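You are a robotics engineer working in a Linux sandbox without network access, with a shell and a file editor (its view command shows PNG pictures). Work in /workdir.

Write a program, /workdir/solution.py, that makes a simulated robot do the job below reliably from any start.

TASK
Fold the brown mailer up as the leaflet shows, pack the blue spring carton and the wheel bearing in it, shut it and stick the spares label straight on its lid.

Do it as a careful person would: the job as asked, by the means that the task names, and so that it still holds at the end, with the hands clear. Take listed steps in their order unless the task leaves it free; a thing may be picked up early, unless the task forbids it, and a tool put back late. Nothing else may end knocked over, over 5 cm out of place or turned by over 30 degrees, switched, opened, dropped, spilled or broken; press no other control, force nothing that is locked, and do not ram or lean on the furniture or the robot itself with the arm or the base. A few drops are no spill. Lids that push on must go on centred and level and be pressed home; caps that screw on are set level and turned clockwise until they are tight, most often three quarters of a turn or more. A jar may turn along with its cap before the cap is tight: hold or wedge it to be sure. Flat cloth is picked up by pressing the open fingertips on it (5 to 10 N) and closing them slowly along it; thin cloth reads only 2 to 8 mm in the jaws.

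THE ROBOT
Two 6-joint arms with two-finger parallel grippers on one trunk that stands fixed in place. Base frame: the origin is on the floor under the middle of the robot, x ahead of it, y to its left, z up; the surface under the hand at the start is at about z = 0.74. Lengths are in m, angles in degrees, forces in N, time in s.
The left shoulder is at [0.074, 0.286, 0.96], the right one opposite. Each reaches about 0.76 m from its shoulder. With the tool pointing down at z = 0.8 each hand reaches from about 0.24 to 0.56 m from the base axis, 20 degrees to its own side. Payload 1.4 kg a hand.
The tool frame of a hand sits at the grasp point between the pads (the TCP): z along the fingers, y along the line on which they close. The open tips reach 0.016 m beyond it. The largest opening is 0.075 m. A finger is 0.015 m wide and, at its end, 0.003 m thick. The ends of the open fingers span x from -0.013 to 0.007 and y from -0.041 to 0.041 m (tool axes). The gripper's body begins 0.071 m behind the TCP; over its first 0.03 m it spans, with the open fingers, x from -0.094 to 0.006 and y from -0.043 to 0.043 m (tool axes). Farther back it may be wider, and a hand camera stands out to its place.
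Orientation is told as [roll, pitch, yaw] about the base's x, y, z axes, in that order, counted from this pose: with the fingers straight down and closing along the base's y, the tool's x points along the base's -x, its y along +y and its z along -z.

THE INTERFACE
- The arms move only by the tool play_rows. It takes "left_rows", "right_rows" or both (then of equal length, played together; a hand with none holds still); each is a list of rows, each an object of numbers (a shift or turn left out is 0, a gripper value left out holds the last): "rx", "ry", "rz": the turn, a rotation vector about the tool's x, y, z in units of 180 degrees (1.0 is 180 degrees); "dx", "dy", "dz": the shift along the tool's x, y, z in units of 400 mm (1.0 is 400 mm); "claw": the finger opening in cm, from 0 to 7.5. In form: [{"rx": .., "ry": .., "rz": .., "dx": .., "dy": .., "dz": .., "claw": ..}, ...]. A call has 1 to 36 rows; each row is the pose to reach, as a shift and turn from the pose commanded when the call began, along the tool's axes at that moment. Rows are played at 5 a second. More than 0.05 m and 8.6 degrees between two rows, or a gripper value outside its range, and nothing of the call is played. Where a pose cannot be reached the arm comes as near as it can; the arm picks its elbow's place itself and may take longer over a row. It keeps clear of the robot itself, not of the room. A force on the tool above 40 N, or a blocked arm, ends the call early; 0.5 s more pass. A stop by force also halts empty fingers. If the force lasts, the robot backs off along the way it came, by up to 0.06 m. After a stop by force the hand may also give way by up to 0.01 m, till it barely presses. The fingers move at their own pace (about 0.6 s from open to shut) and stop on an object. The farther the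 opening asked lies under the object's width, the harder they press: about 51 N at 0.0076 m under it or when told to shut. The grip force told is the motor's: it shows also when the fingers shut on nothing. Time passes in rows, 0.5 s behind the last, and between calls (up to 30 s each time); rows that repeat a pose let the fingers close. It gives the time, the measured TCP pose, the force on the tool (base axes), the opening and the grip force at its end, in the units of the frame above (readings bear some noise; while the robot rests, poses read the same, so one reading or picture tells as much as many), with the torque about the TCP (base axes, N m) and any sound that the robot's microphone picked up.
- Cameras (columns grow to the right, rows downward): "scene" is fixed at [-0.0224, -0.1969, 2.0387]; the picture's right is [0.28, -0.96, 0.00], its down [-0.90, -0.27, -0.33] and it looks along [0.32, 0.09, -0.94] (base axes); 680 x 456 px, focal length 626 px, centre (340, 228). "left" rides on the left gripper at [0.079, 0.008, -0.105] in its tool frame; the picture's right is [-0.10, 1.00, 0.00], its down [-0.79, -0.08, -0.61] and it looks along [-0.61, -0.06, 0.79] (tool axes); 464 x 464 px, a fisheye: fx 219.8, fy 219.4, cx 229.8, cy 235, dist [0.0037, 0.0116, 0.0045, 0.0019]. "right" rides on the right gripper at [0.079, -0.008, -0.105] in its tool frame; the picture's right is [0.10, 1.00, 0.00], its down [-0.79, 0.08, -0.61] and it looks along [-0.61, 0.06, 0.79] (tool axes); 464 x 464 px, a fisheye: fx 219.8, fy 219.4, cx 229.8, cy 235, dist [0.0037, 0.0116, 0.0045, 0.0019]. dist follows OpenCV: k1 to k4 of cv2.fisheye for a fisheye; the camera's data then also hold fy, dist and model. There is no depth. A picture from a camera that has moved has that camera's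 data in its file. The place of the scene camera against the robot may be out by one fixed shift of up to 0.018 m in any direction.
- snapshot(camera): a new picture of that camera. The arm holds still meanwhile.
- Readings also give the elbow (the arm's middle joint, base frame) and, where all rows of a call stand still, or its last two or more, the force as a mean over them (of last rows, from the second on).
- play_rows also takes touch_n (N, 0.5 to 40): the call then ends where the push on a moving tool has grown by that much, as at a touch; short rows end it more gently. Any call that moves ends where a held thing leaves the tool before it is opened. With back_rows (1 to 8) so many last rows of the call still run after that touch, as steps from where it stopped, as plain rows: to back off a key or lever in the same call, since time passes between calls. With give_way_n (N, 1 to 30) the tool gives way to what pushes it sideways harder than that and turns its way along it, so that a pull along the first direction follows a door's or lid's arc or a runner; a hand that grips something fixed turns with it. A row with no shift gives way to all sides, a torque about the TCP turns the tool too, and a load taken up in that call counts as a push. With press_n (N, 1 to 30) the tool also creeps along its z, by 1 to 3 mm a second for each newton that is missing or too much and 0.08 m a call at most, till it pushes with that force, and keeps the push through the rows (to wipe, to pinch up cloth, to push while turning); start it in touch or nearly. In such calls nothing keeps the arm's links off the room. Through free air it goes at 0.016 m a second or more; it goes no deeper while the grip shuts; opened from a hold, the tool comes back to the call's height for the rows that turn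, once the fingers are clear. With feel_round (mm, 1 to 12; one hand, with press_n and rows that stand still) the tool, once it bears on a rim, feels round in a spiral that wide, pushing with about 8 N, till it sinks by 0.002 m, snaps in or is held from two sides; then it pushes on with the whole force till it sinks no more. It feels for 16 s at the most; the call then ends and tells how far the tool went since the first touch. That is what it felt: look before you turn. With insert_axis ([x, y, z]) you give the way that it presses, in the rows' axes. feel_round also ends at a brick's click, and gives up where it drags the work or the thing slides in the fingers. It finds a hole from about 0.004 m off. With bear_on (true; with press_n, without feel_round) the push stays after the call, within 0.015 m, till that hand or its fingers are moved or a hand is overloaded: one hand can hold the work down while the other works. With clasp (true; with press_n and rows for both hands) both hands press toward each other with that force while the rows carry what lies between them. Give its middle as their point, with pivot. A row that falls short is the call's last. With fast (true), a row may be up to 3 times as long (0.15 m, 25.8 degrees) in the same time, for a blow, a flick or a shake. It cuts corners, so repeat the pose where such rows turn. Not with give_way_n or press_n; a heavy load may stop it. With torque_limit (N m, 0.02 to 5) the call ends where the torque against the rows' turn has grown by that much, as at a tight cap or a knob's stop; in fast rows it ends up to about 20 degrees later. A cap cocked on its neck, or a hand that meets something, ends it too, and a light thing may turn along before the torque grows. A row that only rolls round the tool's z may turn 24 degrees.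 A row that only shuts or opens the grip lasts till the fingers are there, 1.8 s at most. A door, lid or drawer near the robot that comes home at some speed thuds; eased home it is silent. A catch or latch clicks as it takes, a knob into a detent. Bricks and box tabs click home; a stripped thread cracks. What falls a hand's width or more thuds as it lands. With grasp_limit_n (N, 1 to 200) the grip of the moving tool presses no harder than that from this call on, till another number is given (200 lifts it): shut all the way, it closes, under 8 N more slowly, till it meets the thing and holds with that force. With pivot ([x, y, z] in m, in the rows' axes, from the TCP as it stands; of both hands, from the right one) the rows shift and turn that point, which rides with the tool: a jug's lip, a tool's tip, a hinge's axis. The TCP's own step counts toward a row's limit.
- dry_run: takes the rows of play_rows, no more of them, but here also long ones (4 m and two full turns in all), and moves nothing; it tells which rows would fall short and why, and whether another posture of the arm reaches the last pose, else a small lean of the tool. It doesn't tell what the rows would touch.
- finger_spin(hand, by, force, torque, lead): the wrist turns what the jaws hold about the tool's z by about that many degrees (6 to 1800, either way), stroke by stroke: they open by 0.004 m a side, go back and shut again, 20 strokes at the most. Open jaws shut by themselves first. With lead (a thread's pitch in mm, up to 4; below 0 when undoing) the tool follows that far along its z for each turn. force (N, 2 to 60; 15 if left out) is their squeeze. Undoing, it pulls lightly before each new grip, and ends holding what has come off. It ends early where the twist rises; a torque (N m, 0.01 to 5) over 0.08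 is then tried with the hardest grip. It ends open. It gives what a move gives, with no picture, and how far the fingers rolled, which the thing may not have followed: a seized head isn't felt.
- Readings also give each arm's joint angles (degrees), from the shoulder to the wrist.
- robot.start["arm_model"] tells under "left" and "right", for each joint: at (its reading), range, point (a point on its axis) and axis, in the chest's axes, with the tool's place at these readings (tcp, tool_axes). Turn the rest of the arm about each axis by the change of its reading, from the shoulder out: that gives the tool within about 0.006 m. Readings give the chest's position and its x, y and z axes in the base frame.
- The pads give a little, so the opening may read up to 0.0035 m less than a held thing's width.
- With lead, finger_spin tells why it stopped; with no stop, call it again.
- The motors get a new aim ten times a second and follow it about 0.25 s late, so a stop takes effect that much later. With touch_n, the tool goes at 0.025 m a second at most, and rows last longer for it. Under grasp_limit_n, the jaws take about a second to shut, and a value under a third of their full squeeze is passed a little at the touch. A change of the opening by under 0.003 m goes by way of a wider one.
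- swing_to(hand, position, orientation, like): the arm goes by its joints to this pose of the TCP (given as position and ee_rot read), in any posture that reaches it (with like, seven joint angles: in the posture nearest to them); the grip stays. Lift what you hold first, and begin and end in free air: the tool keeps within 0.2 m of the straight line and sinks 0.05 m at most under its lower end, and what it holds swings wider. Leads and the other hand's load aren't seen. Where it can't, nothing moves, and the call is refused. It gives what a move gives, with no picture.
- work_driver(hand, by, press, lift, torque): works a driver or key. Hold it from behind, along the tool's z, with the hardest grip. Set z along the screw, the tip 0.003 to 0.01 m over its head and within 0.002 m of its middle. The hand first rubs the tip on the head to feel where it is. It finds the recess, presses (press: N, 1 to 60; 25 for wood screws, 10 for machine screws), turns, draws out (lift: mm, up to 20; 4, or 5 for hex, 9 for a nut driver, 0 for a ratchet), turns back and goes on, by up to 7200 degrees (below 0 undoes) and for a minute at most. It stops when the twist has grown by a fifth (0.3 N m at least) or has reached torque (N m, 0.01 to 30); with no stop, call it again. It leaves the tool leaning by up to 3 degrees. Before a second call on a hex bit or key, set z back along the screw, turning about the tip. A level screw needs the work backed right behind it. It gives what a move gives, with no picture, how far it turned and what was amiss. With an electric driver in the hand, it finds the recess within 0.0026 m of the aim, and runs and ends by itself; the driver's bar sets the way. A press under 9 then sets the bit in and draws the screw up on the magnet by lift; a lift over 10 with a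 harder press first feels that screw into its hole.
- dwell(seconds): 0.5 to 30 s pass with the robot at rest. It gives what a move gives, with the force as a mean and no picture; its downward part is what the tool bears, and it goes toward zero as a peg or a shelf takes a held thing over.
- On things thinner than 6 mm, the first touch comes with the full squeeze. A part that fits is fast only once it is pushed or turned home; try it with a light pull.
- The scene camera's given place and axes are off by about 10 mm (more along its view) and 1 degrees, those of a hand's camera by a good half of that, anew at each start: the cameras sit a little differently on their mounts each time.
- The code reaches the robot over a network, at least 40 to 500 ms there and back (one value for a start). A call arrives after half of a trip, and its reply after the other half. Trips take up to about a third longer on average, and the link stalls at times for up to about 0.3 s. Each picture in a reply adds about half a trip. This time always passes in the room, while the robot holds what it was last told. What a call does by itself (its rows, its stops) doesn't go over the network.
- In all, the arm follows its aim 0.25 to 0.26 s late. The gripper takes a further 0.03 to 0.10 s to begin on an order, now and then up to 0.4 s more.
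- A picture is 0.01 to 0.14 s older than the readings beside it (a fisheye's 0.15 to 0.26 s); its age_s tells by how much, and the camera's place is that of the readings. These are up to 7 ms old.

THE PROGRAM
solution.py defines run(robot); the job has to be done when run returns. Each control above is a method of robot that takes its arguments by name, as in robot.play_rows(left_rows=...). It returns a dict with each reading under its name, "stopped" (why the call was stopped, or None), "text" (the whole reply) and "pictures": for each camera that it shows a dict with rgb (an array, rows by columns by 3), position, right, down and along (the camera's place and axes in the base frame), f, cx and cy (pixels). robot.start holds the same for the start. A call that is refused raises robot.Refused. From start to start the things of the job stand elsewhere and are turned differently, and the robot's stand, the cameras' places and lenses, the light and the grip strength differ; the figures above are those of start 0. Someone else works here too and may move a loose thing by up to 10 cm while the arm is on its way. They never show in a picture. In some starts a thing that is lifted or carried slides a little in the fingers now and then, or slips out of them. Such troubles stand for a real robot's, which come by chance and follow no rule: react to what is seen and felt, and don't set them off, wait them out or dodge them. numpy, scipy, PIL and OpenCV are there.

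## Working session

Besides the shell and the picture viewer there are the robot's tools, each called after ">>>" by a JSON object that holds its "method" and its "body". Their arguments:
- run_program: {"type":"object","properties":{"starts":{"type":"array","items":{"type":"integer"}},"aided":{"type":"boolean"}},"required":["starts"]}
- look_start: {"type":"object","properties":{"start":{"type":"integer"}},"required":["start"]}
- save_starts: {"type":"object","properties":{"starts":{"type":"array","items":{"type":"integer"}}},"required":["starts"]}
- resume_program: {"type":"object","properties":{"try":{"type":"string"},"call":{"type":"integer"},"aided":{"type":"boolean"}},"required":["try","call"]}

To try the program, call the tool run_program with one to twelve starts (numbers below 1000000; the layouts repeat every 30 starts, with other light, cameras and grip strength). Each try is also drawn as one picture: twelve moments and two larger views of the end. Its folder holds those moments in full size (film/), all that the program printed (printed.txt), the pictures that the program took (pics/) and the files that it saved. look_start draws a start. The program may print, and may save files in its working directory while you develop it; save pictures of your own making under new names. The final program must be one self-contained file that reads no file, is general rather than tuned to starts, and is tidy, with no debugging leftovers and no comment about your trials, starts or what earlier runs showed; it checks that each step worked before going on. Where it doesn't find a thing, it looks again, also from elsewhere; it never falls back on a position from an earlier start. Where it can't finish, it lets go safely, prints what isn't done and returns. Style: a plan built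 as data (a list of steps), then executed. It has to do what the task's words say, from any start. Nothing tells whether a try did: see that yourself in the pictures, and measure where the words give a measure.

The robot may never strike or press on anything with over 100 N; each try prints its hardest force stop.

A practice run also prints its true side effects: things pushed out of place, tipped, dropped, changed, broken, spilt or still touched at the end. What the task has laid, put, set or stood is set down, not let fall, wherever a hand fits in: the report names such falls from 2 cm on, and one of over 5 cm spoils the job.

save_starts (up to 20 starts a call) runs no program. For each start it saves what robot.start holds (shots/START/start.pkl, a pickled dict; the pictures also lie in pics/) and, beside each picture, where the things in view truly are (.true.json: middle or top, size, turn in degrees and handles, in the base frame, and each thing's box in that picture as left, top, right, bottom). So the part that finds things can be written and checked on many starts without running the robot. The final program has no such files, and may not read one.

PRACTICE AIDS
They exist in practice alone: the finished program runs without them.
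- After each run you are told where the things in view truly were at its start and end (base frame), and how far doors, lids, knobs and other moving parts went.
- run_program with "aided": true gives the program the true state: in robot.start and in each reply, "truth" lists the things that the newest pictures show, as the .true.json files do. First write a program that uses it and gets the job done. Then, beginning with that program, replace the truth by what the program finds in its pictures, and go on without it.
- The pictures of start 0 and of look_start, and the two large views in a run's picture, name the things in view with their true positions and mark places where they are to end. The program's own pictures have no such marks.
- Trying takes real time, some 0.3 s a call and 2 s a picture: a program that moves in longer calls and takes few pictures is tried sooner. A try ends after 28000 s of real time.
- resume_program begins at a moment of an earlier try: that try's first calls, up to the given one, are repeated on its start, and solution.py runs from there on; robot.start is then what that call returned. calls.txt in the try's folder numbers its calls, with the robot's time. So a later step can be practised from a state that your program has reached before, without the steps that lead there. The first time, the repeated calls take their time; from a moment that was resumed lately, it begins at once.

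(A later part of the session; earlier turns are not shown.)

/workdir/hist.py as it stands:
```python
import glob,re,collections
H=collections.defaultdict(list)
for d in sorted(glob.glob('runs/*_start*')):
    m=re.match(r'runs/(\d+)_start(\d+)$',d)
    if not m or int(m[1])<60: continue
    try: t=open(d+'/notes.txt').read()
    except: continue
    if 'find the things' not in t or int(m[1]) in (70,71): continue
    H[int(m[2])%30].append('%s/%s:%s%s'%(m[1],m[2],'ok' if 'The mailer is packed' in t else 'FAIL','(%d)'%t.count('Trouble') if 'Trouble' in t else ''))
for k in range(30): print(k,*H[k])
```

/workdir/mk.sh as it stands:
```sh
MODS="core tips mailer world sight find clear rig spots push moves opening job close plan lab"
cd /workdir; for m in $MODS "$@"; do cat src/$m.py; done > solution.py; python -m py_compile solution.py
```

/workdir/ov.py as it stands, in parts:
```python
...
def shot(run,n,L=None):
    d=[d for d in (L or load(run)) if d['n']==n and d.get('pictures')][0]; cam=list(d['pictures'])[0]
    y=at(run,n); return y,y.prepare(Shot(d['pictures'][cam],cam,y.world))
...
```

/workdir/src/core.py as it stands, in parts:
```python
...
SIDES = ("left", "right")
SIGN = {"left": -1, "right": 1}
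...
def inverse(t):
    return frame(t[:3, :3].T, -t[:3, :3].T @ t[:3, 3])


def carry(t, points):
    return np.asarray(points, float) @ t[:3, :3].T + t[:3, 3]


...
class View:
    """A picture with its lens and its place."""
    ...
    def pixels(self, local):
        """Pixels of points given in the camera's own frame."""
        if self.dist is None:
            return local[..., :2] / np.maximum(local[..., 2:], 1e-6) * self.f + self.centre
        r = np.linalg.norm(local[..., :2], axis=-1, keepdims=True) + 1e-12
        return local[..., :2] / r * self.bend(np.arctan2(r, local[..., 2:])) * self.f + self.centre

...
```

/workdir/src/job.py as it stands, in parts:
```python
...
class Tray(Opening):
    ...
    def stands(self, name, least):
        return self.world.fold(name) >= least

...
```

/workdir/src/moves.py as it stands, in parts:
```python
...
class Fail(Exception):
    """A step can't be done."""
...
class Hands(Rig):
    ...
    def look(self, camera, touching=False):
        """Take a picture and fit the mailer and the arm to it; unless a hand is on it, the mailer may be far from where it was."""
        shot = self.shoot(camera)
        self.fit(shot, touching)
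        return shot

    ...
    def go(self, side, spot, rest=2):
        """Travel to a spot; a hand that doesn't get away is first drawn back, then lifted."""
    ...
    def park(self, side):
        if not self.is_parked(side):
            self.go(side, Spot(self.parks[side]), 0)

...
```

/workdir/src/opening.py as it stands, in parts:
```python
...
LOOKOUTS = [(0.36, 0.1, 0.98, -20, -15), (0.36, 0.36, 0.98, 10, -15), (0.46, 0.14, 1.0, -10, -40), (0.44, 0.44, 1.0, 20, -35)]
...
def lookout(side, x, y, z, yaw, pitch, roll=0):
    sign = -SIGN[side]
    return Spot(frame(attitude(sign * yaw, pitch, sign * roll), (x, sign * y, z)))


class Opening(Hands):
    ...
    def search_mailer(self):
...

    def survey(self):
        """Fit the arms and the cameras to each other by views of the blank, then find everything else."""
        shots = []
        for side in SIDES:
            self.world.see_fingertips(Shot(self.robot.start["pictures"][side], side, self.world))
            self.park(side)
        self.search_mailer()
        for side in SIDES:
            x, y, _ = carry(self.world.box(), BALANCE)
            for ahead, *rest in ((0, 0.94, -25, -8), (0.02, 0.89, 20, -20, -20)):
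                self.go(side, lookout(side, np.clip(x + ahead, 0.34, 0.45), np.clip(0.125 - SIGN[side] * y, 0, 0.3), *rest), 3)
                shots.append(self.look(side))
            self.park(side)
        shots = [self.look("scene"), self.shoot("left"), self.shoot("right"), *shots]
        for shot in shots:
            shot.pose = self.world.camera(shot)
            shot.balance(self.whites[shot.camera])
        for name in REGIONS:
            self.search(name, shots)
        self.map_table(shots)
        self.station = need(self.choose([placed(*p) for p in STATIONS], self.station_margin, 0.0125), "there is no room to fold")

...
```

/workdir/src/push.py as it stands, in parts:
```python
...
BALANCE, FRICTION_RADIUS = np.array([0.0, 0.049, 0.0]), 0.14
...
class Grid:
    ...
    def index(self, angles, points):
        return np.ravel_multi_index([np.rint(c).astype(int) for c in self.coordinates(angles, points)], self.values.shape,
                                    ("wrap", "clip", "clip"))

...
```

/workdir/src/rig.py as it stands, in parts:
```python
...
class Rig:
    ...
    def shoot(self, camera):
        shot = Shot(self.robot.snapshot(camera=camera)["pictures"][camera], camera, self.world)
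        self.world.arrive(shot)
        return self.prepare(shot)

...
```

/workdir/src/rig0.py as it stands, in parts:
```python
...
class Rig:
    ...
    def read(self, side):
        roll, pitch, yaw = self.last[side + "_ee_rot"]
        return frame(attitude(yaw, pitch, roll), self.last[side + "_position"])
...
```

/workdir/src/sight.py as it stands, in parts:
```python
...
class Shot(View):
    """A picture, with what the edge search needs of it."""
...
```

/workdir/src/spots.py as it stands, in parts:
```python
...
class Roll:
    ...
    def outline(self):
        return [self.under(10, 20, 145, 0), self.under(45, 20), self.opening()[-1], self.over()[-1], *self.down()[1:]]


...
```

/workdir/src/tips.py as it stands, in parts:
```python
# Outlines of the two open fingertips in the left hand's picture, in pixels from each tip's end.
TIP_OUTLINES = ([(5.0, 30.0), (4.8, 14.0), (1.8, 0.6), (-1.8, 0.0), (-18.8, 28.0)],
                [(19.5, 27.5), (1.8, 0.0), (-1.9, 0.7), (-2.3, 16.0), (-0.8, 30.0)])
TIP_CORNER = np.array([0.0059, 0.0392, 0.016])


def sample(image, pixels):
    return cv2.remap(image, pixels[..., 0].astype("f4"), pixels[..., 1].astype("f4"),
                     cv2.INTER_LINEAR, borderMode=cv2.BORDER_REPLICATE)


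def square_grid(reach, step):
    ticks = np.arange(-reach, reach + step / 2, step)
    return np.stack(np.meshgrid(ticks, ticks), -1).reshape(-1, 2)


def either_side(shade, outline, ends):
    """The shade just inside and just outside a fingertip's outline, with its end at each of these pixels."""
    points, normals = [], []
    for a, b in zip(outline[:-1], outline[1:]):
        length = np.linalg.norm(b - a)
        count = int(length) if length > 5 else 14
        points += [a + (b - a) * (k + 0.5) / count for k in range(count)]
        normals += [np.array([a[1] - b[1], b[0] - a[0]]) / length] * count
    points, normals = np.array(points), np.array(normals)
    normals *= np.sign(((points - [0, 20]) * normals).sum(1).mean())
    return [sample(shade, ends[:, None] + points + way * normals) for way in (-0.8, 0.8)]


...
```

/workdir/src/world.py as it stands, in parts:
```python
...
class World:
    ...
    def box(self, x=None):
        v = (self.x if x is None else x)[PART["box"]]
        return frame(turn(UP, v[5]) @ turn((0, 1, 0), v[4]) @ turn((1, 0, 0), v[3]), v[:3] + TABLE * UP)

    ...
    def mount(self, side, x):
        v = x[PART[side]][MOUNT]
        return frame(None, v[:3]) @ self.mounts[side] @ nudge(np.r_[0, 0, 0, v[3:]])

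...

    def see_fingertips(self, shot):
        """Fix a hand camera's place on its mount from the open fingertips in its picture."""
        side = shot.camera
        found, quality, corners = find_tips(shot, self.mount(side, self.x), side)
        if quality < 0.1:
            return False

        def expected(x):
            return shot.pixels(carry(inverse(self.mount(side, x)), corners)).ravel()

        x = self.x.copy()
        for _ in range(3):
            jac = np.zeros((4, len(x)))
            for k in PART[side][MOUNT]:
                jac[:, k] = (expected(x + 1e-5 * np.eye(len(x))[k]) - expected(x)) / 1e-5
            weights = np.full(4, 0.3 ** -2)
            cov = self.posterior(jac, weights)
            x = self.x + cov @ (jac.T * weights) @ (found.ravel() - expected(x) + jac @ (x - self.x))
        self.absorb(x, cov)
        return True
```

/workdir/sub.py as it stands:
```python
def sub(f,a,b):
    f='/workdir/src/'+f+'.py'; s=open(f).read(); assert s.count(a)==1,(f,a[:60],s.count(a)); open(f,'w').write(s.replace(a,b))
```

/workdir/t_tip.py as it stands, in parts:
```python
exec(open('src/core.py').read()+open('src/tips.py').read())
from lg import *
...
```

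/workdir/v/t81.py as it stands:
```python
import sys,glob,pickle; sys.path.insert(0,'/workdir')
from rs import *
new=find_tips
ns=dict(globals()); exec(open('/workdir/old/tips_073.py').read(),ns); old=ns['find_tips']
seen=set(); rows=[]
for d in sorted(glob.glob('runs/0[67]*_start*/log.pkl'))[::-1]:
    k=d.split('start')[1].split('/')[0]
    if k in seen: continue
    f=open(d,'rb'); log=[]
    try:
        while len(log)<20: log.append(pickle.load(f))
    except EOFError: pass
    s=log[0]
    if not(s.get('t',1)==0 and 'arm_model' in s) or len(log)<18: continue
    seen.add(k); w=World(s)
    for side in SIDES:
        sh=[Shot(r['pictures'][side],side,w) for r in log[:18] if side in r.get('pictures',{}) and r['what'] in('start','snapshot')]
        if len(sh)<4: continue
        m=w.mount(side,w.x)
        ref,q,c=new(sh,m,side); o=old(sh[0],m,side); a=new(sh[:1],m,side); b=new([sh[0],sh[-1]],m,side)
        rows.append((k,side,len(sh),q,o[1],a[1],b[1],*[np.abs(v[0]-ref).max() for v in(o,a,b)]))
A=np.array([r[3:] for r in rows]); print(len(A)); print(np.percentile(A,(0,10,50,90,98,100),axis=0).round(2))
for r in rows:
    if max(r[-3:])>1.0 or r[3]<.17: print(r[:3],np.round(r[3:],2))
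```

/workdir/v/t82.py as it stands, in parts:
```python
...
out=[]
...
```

View /workdir/v/a.png

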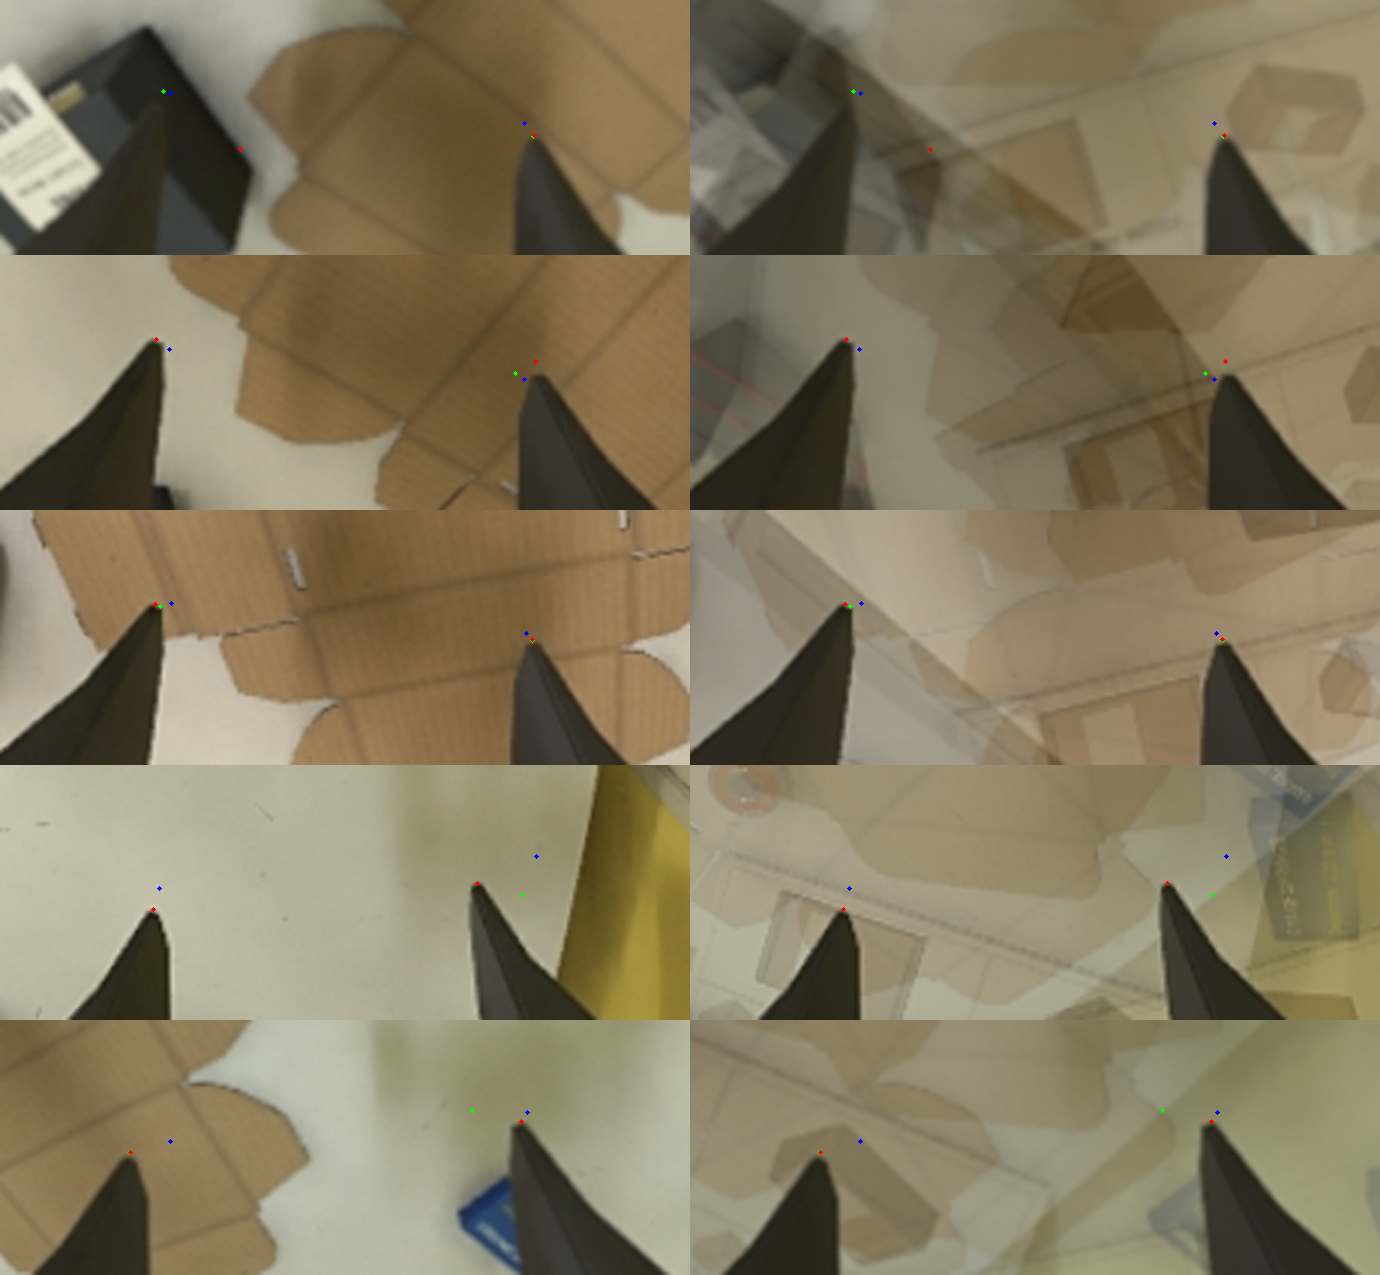

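```bash
cd /workdir; cat > /tmp/e.py <<'EOF'
from sub import sub
s=open('src/tips.py').read()
i=s.index('def either_side')
s=s[:i]+'''def outline_points(outline):
    """Points along a fingertip's outline, closest together at its end, and the outward normals there."""
    points, normals = [], []
    for a, b in zip(outline[:-1], outline[1:]):
        length = np.linalg.norm(b - a)
        count = int(length) if length > 5 else 14
        points += [a + (b - a) * (k + 0.5) / count for k in range(count)]
        normals += [np.array([a[1] - b[1], b[0] - a[0]]) / length] * count
    points, normals = np.array(points), np.array(normals)
    return points, normals * np.sign(((points - [0, 20]) * normals).sum(1).mean())


def find_tip(shade, outline, guess):
    """Pixel of a dark fingertip's end near the guess, and how well its outline stands out."""
    points, normals = outline_points(outline)
    for length, reach, step in ((30, 28, 1.0), (END, 7, 1.0), (END, 1.5, 0.15)):
        part, ends = points[:, 1] < length, guess + square_grid(reach, step)
        inner, outer = (sample(shade, ends[:, None] + (points + way * normals)[part]) for way in (-0.8, 0.8))
        score = (np.clip(outer - inner, -0.2, None) / (outer + inner + 10) if step == 1 else (outer - inner) / outer.mean()).mean(1)
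        guess = ends[score.argmax()]
    return guess, score.max()


def find_tips(views, mount, side):
    """Pixels of the two open fingertips, which stay put while the background changes from picture to picture."""
    shade = cv2.GaussianBlur(np.mean([view.rgb[..., :2] for view in views], (0, -1)).astype("f4"), (0, 0), 0.6)
    outlines = [np.array(o) for o in TIP_OUTLINES]
    if side == "right":
        outlines = [o * [-1, 1] for o in outlines[::-1]]
    corners = np.array([TIP_CORNER * [1, -1, 1], TIP_CORNER])
    guesses = views[0].pixels(carry(inverse(mount), corners))
    found = [find_tip(shade, o, g) for o, g in zip(outlines, guesses)]
    return np.array([f[0] for f in found]), min(f[1] for f in found), corners
'''
s=s.replace("TIP_CORNER = ","END = 10\nTIP_CORNER = ")
open('src/tips.py','w').write(s)
EOF
PYTHONPATH=. python /tmp/e.py; cat >> v/t81.py <<'EOF'
EOF
sed -i 's/rows.append((k,side,len(sh)/D.append((side,(ref-o[0]).ravel())); rows.append((k,side,len(sh)/; s/^seen=set(); rows=\[\]/seen=set(); rows=[]; D=[]/' v/t81.py; echo 'for side in SIDES: print(side,np.percentile([d for s,d in D if s==side],(10,25,50,75,90),axis=0).round(2))' >> v/t81.py; python v/t81.py;  python v/t82.py 355:right 352:right 344:right 244:left 306:left
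```

```text
88
[[ 0.15  0.11  0.25  0.22  0.3   0.    0.  ]
 [ 0.38  0.15  0.3   0.33  0.45  0.    0.  ]
 [ 0.45  0.19  0.39  0.41  0.75  0.15  0.15]
 [ 0.52  0.25  0.5   0.5   1.41  0.45  0.3 ]
 [ 0.58  0.29  0.55  0.55  5.27  4.09  2.05]
 [ 0.61  0.33  0.57  0.57 27.15 28.75 28.75]]
('355', 'right', 4) [ 0.15  0.12  0.26  0.22 27.15 28.75 28.75]
('352', 'right', 4) [0.49 0.13 0.32 0.45 3.85 0.35 0.45]
('349', 'left', 4) [0.38 0.15 0.28 0.33 3.2  0.45 0.3 ]
('349', 'right', 4) [0.38 0.19 0.35 0.33 0.55 0.15 6.6 ]
('344', 'right', 4) [0.47 0.21 0.43 0.41 1.3  0.45 0.3 ]
('317', 'left', 4) [0.42 0.12 0.35 0.33 1.7  1.   0.45]
('313', 'right', 4) [0.53 0.15 0.3  0.44 2.55 0.45 0.2 ]
('309', 'right', 4) [0.43 0.16 0.3  0.41 1.45 0.9  0.15]
('306', 'left', 4) [0.47 0.18 0.41 0.43 1.4  0.25 0.  ]
('305', 'right', 4) [0.45 0.18 0.35 0.27 1.05 0.3  0.25]
('300', 'right', 4) [0.43 0.2  0.45 0.45 1.05 0.3  0.15]
('219', 'left', 4) [0.42 0.19 0.36 0.36 2.3  2.15 0.3 ]
('262', 'left', 4) [0.48 0.21 0.43 0.48 1.15 0.15 0.15]
('262', 'right', 4) [0.44 0.15 0.35 0.41 1.75 0.3  0.05]
('244', 'left', 4) [0.35 0.11 0.25 0.31 9.3  9.6  0.3 ]
('2', 'right', 4) [0.43 0.26 0.5  0.43 1.05 0.15 0.15]
('38', 'right', 4) [0.41 0.16 0.33 0.39 1.25 0.15 0.15]
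left [[-0.3   0.15 -0.3   0.11]
 [-0.15  0.3  -0.15  0.29]
 [-0.05  0.45  0.    0.55]
 [ 0.    0.7   0.3   0.71]
 [ 0.    0.95  0.45  0.9 ]]
right [[-0.3  -0.08 -0.3   0.26]
 [-0.15  0.15 -0.15  0.44]
 [ 0.    0.3   0.    0.7 ]
 [ 0.15  0.55  0.15  1.  ]
 [ 0.25  0.82  0.15  1.28]]
355 right [-4.   3.8  3.4  5. ] [23.2 18.6  3.4  4. ] 0.15058531
352 right [-4.8 -3.3  4.7 -2.1] [-4.6 -3.3  3.7 -5.9] 0.4865899
344 right [-6.6 -3.1  0.1 -2.2] [-6.  -2.8  0.1 -3.4] 0.471303
244 left [10.2 -2.3 10.4 -3.6] [10.2 -2.9 19.7  0.4] 0.3512915
306 left [-13.8   4.9  -2.6   3.6] [-13.6   3.6  -1.9   3.2] 0.47369805
```

View /workdir/v/a.png

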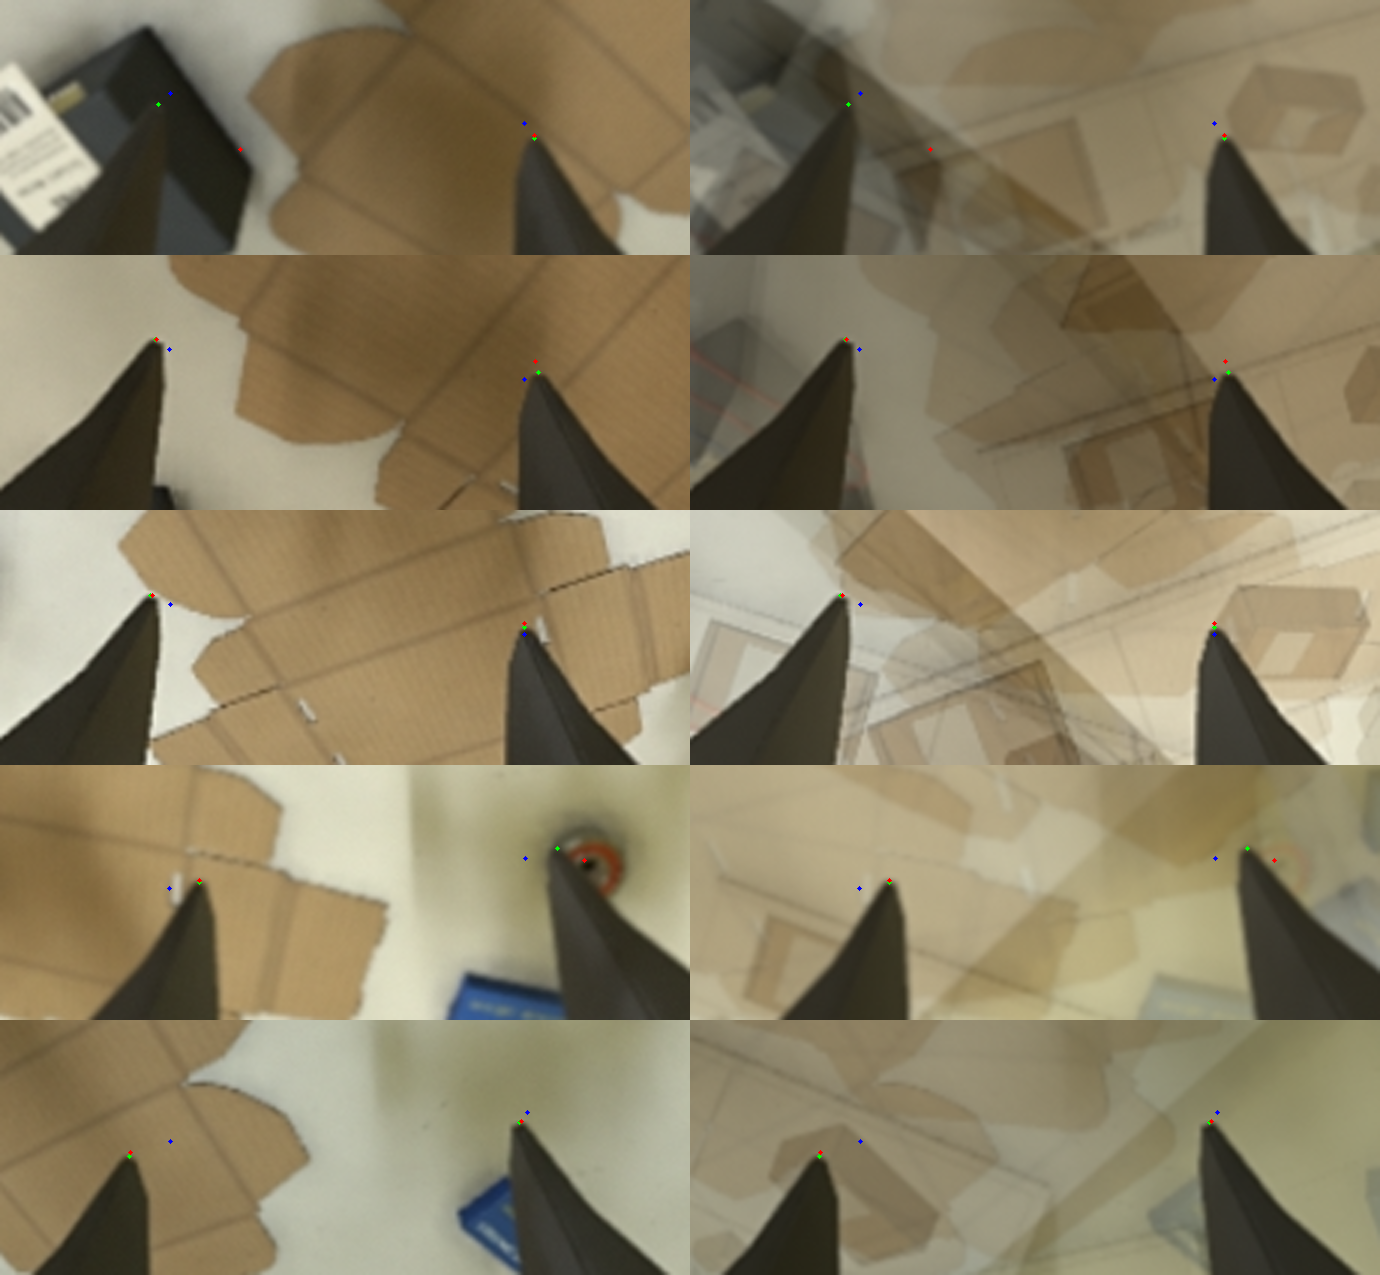

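```bash
cd /workdir; cat > /tmp/e.py <<'EOF'
from sub import sub
sub('tips','''TIP_OUTLINES = ([(5.0, 30.0), (4.8, 14.0), (1.8, 0.6), (-1.8, 0.0), (-18.8, 28.0)],
                [(19.5, 27.5), (1.8, 0.0), (-1.9, 0.7), (-2.3, 16.0), (-0.8, 30.0)])
END = 10
''','''TIP_OUTLINES = ([(5.0, 30.4), (4.8, 14.4), (1.8, 1.0), (-1.8, 0.4), (-18.8, 28.4)],
                [(19.5, 27.9), (1.8, 0.4), (-1.9, 1.1), (-2.3, 16.4), (-0.8, 30.4)])
''')
sub('tips','((30, 28, 1.0), (END, 7, 1.0), (END, 1.5, 0.15))','((31, 28, 1.0), (10, 7, 1.0), (10, 1.5, 0.15))')
sub('world','''    def see_fingertips(self, shot):
        """Fix a hand camera's place on its mount from the open fingertips in its picture."""
        side = shot.camera
        found, quality, corners = find_tips(shot, self.mount(side, self.x), side)
        if quality < 0.1:
            return False

        def expected(x):
            return shot.pixels(''','''    def see_fingertips(self, side, views):
        """Fix a hand camera's place on its mount from the open fingertips in its pictures; tells whether they showed."""
        found, quality, corners = find_tips(views, self.mount(side, self.x), side)
        if quality < 0.12:
            return False

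        def expected(x):
            return views[0].pixels(''')
sub('opening','''    def survey(self):
        """Fit the arms and the cameras to each other by views of the blank, then find everything else."""
        shots = []
        for side in SIDES:
            self.world.see_fingertips(Shot(self.robot.start["pictures"][side], side, self.world))
            self.park(side)
        self.search_mailer()
        for side in SIDES:
            x, y, _ = carry(self.world.box(), BALANCE)
            for ahead, *rest in ((0, 0.94, -25, -8), (0.02, 0.89, 20, -20, -20)):
                self.go(side, lookout(side, np.clip(x + ahead, 0.34, 0.45), np.clip(0.125 - SIGN[side] * y, 0, 0.3), *rest), 3)
                shots.append(self.look(side))
            self.park(side)
''','''    def sight_fingertips(self, side, spots):
        """Let a hand's camera see its fingertips against several backgrounds."""
        views = [View(self.robot.start["pictures"][side]), self.shoot(side)]
        for spot in spots + [lookout(side, *place) for place in LOOKOUTS]:
            self.go(side, spot)
            views.append(self.shoot(side))
            if len(views) >= 4 and self.world.see_fingertips(side, views):
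                return
        raise Fail(f"the {side} hand's camera doesn't show its fingertips")

    def survey(self):
        """Fit the arms and the cameras to each other by views of the blank, then find everything else."""
        shots = []
        for side in SIDES:
            self.park(side)
        self.search_mailer()
        for side in SIDES:
            x, y, _ = carry(self.world.box(), BALANCE)
            spots = [lookout(side, np.clip(x + ahead, 0.34, 0.45), np.clip(0.125 - SIGN[side] * y, 0, 0.3), *rest)
                     for ahead, *rest in ((0, 0.94, -25, -8), (0.02, 0.89, 20, -20, -20))]
            self.sight_fingertips(side, spots)
            for spot in spots[::-1]:
                self.go(side, spot, 3)
                shots.append(self.look(side))
            self.park(side)
''')
EOF
PYTHONPATH=. python /tmp/e.py; python v/t81.py | head -12; cat v/t80.py; python v/t80.py 073 | tail -30; sed -n 118,146p src/moves.py
```

```text
88
[[ 0.15  0.11  0.24  0.24  0.15  0.    0.  ]
 [ 0.39  0.15  0.3   0.33  0.15  0.    0.  ]
 [ 0.45  0.19  0.4   0.42  0.45  0.15  0.15]
 [ 0.52  0.25  0.51  0.5   1.08  0.45  0.3 ]
 [ 0.61  0.29  0.57  0.56  4.97  3.98  2.08]
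 [ 0.66  0.33  0.61  0.62 27.   28.6  28.6 ]]
('355', 'right', 4) [ 0.15  0.12  0.26  0.24 27.   28.6  28.6 ]
('352', 'right', 4) [0.45 0.13 0.33 0.44 3.45 0.3  0.45]
('349', 'left', 4) [0.4  0.15 0.26 0.34 2.75 0.4  0.15]
('349', 'right', 4) [0.36 0.19 0.33 0.35 0.15 0.15 6.7 ]
('317', 'left', 4) [0.44 0.12 0.36 0.32 1.7  0.85 0.45]
import sys,glob,re,os
for d in sorted(glob.glob('runs/%s_start*'%sys.argv[1])):
    if not os.path.isdir(d): continue
    t=open(d+'/notes.txt').read().splitlines(); k=[i for i,l in enumerate(t) if '## t' in l and l.endswith(' shut the lid')]
    if not k: continue
    l_=tf=0; o=[]; last=''
    for l in t[k[0]+1:]:
        if '##' in l: break
        m=re.search(r' l=(-?\d+)',l); l_=int(m.group(1)) if m else l_
        m=re.search(r' tf=(-?\d+)',l); tf=int(m.group(1)) if m else tf
        m=re.search(r' (trace|press_l) R\[\S+ (\S+) (\d+)\]g(\d+)/\d+F\[\S+ (\S+) (\S+)\]',l)
        if m: last=m.groups()
        if ' look r' in l and l_>45 and l_<85: o.append('%d/%d(z%s F%s)'%(l_,tf,last[2],last[5]))
        if m and l_>60 and int(last[3])>47 and l_<91: o.append('>%d/%d'%(l_,tf))
    print(d[5:],*o[:12])
073_start332 50/111(z102 F3) 56/116(z93 F2) 59/116(z88 F2) 65/116(z80 F2) 68/116(z74 F3) >77/98 >79/98 >83/95 >89/90
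073_start338 46/115(z105 F3) 51/115(z98 F3) 59/115(z88 F2) 64/115(z80 F1) 69/115(z74 F3) >83/94 >83/94 >85/94 >90/90 >90/90 >90/90
073_start339 46/98(z113 F4) 48/116(z104 F5) 56/116(z94 F3) 59/112(z92 F1) 66/115(z80 F1) 69/115(z74 F2) >85/93 >87/92 >87/92 >90/89 >90/89 >90/89
073_start341 50/86(z112 F3) 52/108(z103 F4) 58/110(z95 F3) 65/115(z85 F2) 69/115(z80 F1) >69/101 >80/97 >84/94
073_start342 51/115(z97 F2) 58/115(z89 F3) 63/115(z82 F2) 65/115(z78 F3) 66/115(z76 F3) 66/115(z77 F3) 66/115(z76 F2) 66/115(z76 F3) 66/115(z76 F2) 66/115(z76 F3) 66/115(z76 F3)
073_start344 48/112(z104 F3) 51/115(z99 F2) 56/115(z91 F2) 62/115(z83 F2) 64/115(z79 F2) 67/115(z75 F3) >84/94 >86/92 >86/92 >88/92
073_start346 49/115(z103 F4) 54/115(z95 F3) 60/115(z88 F2) 64/115(z80 F2) 70/115(z74 F2) >80/96 >83/95 >83/95 >90/90
073_start349 53/116(z97 F4) 61/116(z86 F3) 66/116(z79 F2) 69/116(z75 F2) >82/95 >85/94 >85/94 >89/90
073_start350 46/94(z115 F4) 49/112(z104 F4) 54/114(z98 F2) 60/114(z88 F2) 63/114(z83 F1) 68/114(z78 F2) >82/95 >84/95 >84/94 >89/90
073_start352 46/92(z113 F5) 48/112(z104 F4) 54/114(z96 F3) 58/115(z88 F2) 62/115(z81 F1) 66/115(z76 F2) >83/94 >83/94 >85/94
    def expect(self, folds, spread):
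        for name, angle in folds.items():
            self.world.put_fold(name, angle, spread)

    def go(self, side, spot, rest=2):
        """Travel to a spot; a hand that doesn't get away is first drawn back, then lifted."""
        for up, back in ((0, 0), (10, 40), (60, 0)):
            if up and self.tool(side)[2, 3] < TABLE + 0.19:
                self.move(side, [self.shifted(side, up, back)], 0.02)
            if self.travel(side, spot, rest):
                return
        raise Fail(f"the {side} hand can't get to its place")

    def arrive(self, side, place, thing=None):
        """Go to a spot that is given against the mailer or another thing, and see from there that it hasn't moved."""
        spot = place()
        self.go(side, spot)
        if thing is None:
            self.find_mailer(side)
        elif not self.see(thing, self.look(side)):
            self.search(thing)
            self.go(side, spot)
        if np.greater(apart(place().pose, spot.pose), (0.028, 15)).any() or apart(self.tool(side), spot.pose)[0] > 0.045:
            raise Fail(f"the {thing or 'mailer'} has moved")

    def is_parked(self, side):
        return apart(self.tool(side), self.parks[side])[0] < 0.05

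    def park(self, side):
```

```bash
cd /workdir; cat > /tmp/e.py <<'EOF'
from sub import sub
sub('opening','''            self.sight_fingertips(side, spots)
            for spot in spots[::-1]:''','''            self.sight_fingertips(side, spots[::-1])
            for spot in spots:''')
sub('close','''            if curled and self.stands("lid", 68):''','''            if curled and self.stands("lid", 68 if lid < 76 else 61):''')
EOF
PYTHONPATH=. python /tmp/e.py; sh mk.sh; python hist.py; cat sm.sh
```

```text
0 072/300:ok(1)
1 072/301:ok
2 064/32:FAIL(4) 069/2:ok(1) 069/32:ok(5) 073/332:ok(1)
3 072/303:ok
4 064/34:ok(2) 069/244:ok(1)
5 072/305:ok
6 072/306:ok
7 064/37:ok 073/337:FAIL(5)
8 064/38:ok 073/338:ok
9 064/9:FAIL(4) 069/219:FAIL(7) 069/9:FAIL(4) 072/309:FAIL(4) 073/339:ok
10 072/310:ok
11 064/11:ok 073/341:ok(1)
12 064/42:ok 073/342:FAIL(4)
13 072/313:ok(1)
14 064/44:FAIL(4) 069/224:FAIL(4) 069/44:ok 073/344:ok
15 072/315:ok
16 064/46:ok(3) 073/346:ok
17 072/317:FAIL(4)
18 064/48:ok(2) 069/48:ok
19 073/349:ok(4)
20 073/350:ok
21 069/21:ok(1)
22 069/262:FAIL(5) 073/352:ok(1)
23 072/323:ok
24 072/324:FAIL(6)
25 073/355:FAIL(5)
26 064/26:ok
27 064/27:ok(1)
28 069/28:ok
29 069/29:ok
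# summary of runs: sh sm.sh 044
for d in runs/$1_start*; do echo "== ${d#runs/} $(grep '##' $d/notes.txt | tail -1 | cut -d' ' -f1,3-9) | $(tail -1 $d/notes.txt | cut -c1-70)"; grep -h 'Trouble\|CRASH\|FAIL\|label seen\|!! .*\(force\|block\|row\)' $d/notes.txt | sed 's/## t[0-9]* Trouble while trying to/T:/' | cut -c1-130; grep '##' $d/notes.txt | cut -d' ' -f4- | uniq -c | awk '$1>1' | sed 's/^ */  x/'; done
```

>>> {"method": "run_program", "body": {"starts": [367,372,385,377,384,369,386,387,388,389,364,378], "aided": true}}

```text
start 367: the program ran to its end; ended at 564 s after 271 calls; force stops 0; side effects: none; picture: runs/075_start367/film.png
truly, at the start (base frame, m): brown mailer middle [0.351, -0.006, 0.741], turned -97.0 degrees; blue spring carton middle [0.571, 0.159, 0.749], turned 171.0 degrees; brown mailer inside top [0.355, -0.006, 0.743], turned -97.0 degrees; wheel bearing middle [0.435, 0.274, 0.748], turned -52.0 degrees; spares label middle [0.488, -0.368, 0.815], turned -75.0 degrees; brown mailer left front ear middle [0.281, 0.118, 0.741], turned to -0.0 degrees (shut 90.0, open 0.0); brown mailer left outer wall middle [0.366, 0.116, 0.741], turned to -0.0 degrees (shut 90.0, open 0.0); brown mailer left wall top middle [0.37, 0.149, 0.741], turned to 0.0 degrees (shut 90.0, open 0.0); brown mailer left inner wall middle [0.374, 0.181, 0.741], turned to 0.0 degrees (shut 90.0, open 0.0); brown mailer front wall middle [0.266, 0.004, 0.741], turned to 0.0 degrees (shut 90.0, open 0.0); brown mailer left back ear middle [0.449, 0.098, 0.741], turned to 0.0 degrees (shut 90.0, open 0.0); brown mailer right front ear middle [0.253, -0.11, 0.741], turned to -0.0 degrees (shut 90.0, open 0.0); brown mailer back wall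 middle [0.437, -0.016, 0.741], turned to -0.0 degrees (shut 90.0, open 0.0); brown mailer right outer wall middle [0.336, -0.128, 0.741], turned to -0.0 degrees (shut 90.0, open 0.0); brown mailer right wall top middle [0.332, -0.161, 0.741], turned to 0.0 degrees (shut 90.0, open 0.0); brown mailer right inner wall middle [0.328, -0.193, 0.741], turned to 0.0 degrees (shut 90.0, open 0.0)
truly, at the end (base frame, m): brown mailer middle [0.407, 0.143, 0.741], turned -21.0 degrees; blue spring carton middle [0.377, 0.532, 0.749], turned -143.0 degrees; wheel bearing middle [0.518, 0.548, 0.748], turned -23.0 degrees; spares label middle [0.488, -0.368, 0.815], turned -75.0 degrees; brown mailer left lid wing middle [0.337, 0.25, 0.855], turned to 0.2 degrees (shut 90.0, open 0.0); label feeder middle [0.525, -0.358, 0.777], turned -75.0 degrees; brown mailer tuck flap middle [0.433, 0.21, 0.932], turned to 31.5 degrees (shut 90.0, open 0.0); brown mailer lid middle [0.434, 0.212, 0.854], turned to 1.3 degrees (shut 90.0, open 0.0); brown mailer left back ear middle [0.323, 0.242, 0.769], turned to -1.1 degrees (shut 90.0, open 0.0); brown mailer back wall middle [0.429, 0.2, 0.771], turned to 80.5 degrees (shut 90.0, open 0.0); brown mailer left inner wall middle [0.232, 0.211, 0.742], turned to -0.0 degrees (shut 90.0, open 0.0); brown mailer left wall top middle [0.262, 0.2, 0.742], turned to 0.0 degrees (shut 90.0, open 0.0); brown mailer left outer wall middle [0.293, 0.188, 0.742], turned to 0.2 degrees (shut 90.0, open 0.0); brown mailer right lid wing middle [0.531, 0.174, 0.855], turned to 0.3 degrees (shut 90.0, open 0.0); brown mailer right back ear middle [0.537, 0.159, 0.769], turned to -1.1 degrees (shut 90.0, open 0.0)
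truly, parts that move: brown mailer left front ear turns from 90 (shut) to 0 (open) degrees: -0 at the start, -17.6 to -0 on the way, -6.5 at the end; brown mailer left outer wall turns from 90 (shut) to 0 (open) degrees: -0 at the start, -0 to 0.6 on the way, 0.2 at the end; brown mailer left wall top turns from 90 (shut) to 0 (open) degrees: 0 at the start, -0.1 to 0 on the way, 0 at the end; brown mailer left inner wall turns from 90 (shut) to 0 (open) degrees: 0 at the start, -0.1 to 0 on the way, -0 at the end; brown mailer front wall turns from 90 (shut) to 0 (open) degrees: 0 at the start, 0 to 144.2 on the way, 85.3 at the end; brown mailer left back ear turns from 90 (shut) to 0 (open) degrees: 0 at the start, -4.4 to 0.3 on the way, -1.1 at the end; brown mailer right front ear turns from 90 (shut) to 0 (open) degrees: -0 at the start, -17.6 to 0.2 on the way, -6.5 at the end; brown mailer back wall turns from 90 (shut) to 0 (open) degrees: -0 at the start, -0.1 to 137.6 on the way, 80.5 at the end

start 372: the program ran to its end; ended at 1225 s after 482 calls; force stops 0; side effects: none; picture: runs/075_start372/film.png
truly, at the start (base frame, m): brown mailer middle [0.381, 0.05, 0.741], turned -73.0 degrees; blue spring carton middle [0.537, 0.291, 0.749], turned -148.0 degrees; brown mailer inside top [0.385, 0.051, 0.743], turned -73.0 degrees; wheel bearing middle [0.517, 0.412, 0.748], turned 125.0 degrees; spares label middle [0.581, -0.242, 0.815], turned -82.0 degrees; brown mailer right front ear middle [0.334, -0.084, 0.741], turned to -0.0 degrees (shut 90.0, open 0.0); brown mailer front wall middle [0.299, 0.025, 0.741], turned to 0.0 degrees (shut 90.0, open 0.0); brown mailer right outer wall middle [0.417, -0.067,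 0.741], turned to -0.0 degrees (shut 90.0, open 0.0); brown mailer right wall top middle [0.427, -0.099, 0.741], turned to 0.0 degrees (shut 90.0, open 0.0); brown mailer right inner wall middle [0.436, -0.13, 0.741], turned to 0.0 degrees (shut 90.0, open 0.0); brown mailer left front ear middle [0.267, 0.136, 0.741], turned to -0.0 degrees (shut 90.0, open 0.0); brown mailer right back ear middle [0.496, -0.035, 0.741], turned to 0.0 degrees (shut 90.0, open 0.0); brown mailer back wall middle [0.464, 0.075, 0.741], turned to -0.0 degrees (shut 90.0, open 0.0); brown mailer left outer wall middle [0.345, 0.168, 0.741], turned to -0.0 degrees (shut 90.0, open 0.0); brown mailer left wall top middle [0.336, 0.199, 0.741], turned to 0.0 degrees (shut 90.0, open 0.0); brown mailer left back ear middle [0.429, 0.185, 0.741], turned to 0.0 degrees (shut 90.0, open 0.0)
truly, at the end (base frame, m): brown mailer middle [0.44, 0.03, 0.741], turned -84.0 degrees; spares label middle [0.445, 0.014, 0.8], turned -84.0 degrees; brown mailer left wall top middle [0.431, 0.12, 0.801], turned to 82.6 degrees (shut 90.0, open 0.0); label feeder middle [0.618, -0.236, 0.777], turned -82.0 degrees; brown mailer left outer wall middle [0.431, 0.123, 0.771], turned to 89.6 degrees (shut 90.0, open 0.0); brown mailer left inner wall middle [0.431, 0.116, 0.772], turned to 96.7 degrees (shut 90.0, open 0.0); brown mailer left lid wing middle [0.432, 0.109, 0.777], turned to 97.3 degrees (shut 90.0, open 0.0)
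truly, parts that move: brown mailer right front ear turns from 90 (shut) to 0 (open) degrees: -0 at the start, -20.3 to 165.4 on the way, 89.5 at the end; brown mailer front wall turns from 90 (shut) to 0 (open) degrees: 0 at the start, 0 to 145.3 on the way, 86.3 at the end; brown mailer right outer wall turns from 90 (shut) to 0 (open) degrees: -0 at the start, -0 to 90.5 on the way, 89.6 at the end; brown mailer right wall top turns from 90 (shut) to 0 (open) degrees: 0 at the start, 0 to 98.7 on the way, 81.7 at the end; brown mailer right inner wall turns from 90 (shut) to 0 (open) degrees: 0 at the start, 0 to 109.9 on the way, 97.5 at the end; brown mailer left front ear turns from 90 (shut) to 0 (open) degrees: -0 at the start, -20.3 to 172 on the way, 89.5 at the end; brown mailer right back ear turns from 90 (shut) to 0 (open) degrees: 0 at the start, -1.2 to 172 on the way, 89.5 at the end; brown mailer back wall turns from 90 (shut) to 0 (open) degrees: -0 at the start, -0.1 to 138.1 on the way, 91.3 at the end

start 385: the program ran to its end; ended at 1105 s after 507 calls; force stops 0; side effects: none; picture: runs/075_start385/film.png
truly, at the start (base frame, m): brown mailer middle [0.365, -0.014, 0.741], turned -122.0 degrees; blue spring carton middle [0.256, 0.274, 0.749], turned 36.0 degrees; brown mailer inside top [0.368, -0.017, 0.743], turned -122.0 degrees; wheel bearing middle [0.512, 0.179, 0.748], turned -166.0 degrees; spares label middle [0.463, -0.329, 0.815], turned -58.0 degrees; brown mailer left front ear middle [0.355, 0.128, 0.741], turned to -0.0 degrees (shut 90.0, open 0.0); brown mailer right outer wall middle [0.299, -0.118, 0.741], turned to -0.0 degrees (shut 90.0, open 0.0); brown mailer right wall top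 middle [0.281, -0.146, 0.741], turned to 0.0 degrees (shut 90.0, open 0.0); brown mailer left wall top middle [0.448, 0.117, 0.741], turned to 0.0 degrees (shut 90.0, open 0.0); brown mailer left inner wall middle [0.466, 0.144, 0.741], turned to 0.0 degrees (shut 90.0, open 0.0); brown mailer left outer wall middle [0.431, 0.089, 0.741], turned to -0.0 degrees (shut 90.0, open 0.0); brown mailer right back ear middle [0.374, -0.157, 0.741], turned to 0.0 degrees (shut 90.0, open 0.0); brown mailer right inner wall middle [0.264, -0.173, 0.741], turned to 0.0 degrees (shut 90.0, open 0.0); brown mailer right front ear middle [0.232, -0.066, 0.741], turned to -0.0 degrees (shut 90.0, open 0.0); brown mailer front wall middle [0.292, 0.032, 0.741], turned to 0.0 degrees (shut 90.0, open 0.0); brown mailer back wall middle [0.437, -0.061, 0.741], turned to -0.0 degrees (shut 90.0, open 0.0)
truly, at the end (base frame, m): brown mailer middle [0.431, 0.036, 0.741], turned -80.0 degrees; spares label middle [0.434, 0.013, 0.8], turned -81.0 degrees; label feeder middle [0.495, -0.309, 0.777], turned -57.0 degrees; brown mailer left wall top middle [0.415, 0.125, 0.801], turned to 81.5 degrees (shut 90.0, open 0.0); brown mailer left outer wall middle [0.415, 0.128, 0.771], turned to 89.6 degrees (shut 90.0, open 0.0); brown mailer left back ear middle [0.446, 0.13, 0.769], turned to 89.5 degrees (shut 90.0, open 0.0); brown mailer left inner wall middle [0.416, 0.121, 0.773], turned to 97.7 degrees (shut 90.0, open 0.0); brown mailer left lid wing middle [0.418, 0.115, 0.777], turned to 96.7 degrees (shut 90.0, open 0.0)
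truly, parts that move: brown mailer left front ear turns from 90 (shut) to 0 (open) degrees: -0 at the start, -18.3 to 170.4 on the way, 89.5 at the end; brown mailer right outer wall turns from 90 (shut) to 0 (open) degrees: -0 at the start, -0 to 90.6 on the way, 89.6 at the end; brown mailer right wall top turns from 90 (shut) to 0 (open) degrees: 0 at the start, -0.1 to 97.7 on the way, 81.4 at the end; brown mailer left wall top turns from 90 (shut) to 0 (open) degrees: 0 at the start, -0.1 to 97.9 on the way, 81.5 at the end; brown mailer left inner wall turns from 90 (shut) to 0 (open) degrees: 0 at the start, 0 to 112.6 on the way, 97.7 at the end; brown mailer left outer wall turns from 90 (shut) to 0 (open) degrees: -0 at the start, -0 to 90.7 on the way, 89.6 at the end; brown mailer right back ear turns from 90 (shut) to 0 (open) degrees: 0 at the start, -1.2 to 172 on the way, 89.5 at the end; brown mailer right inner wall turns from 90 (shut) to 0 (open) degrees: 0 at the start, 0 to 110.8 on the way, 97.8 at the end

start 377: the program ran to its end; ended at 1181 s after 495 calls; force stops 0; side effects: none; picture: runs/075_start377/film.png
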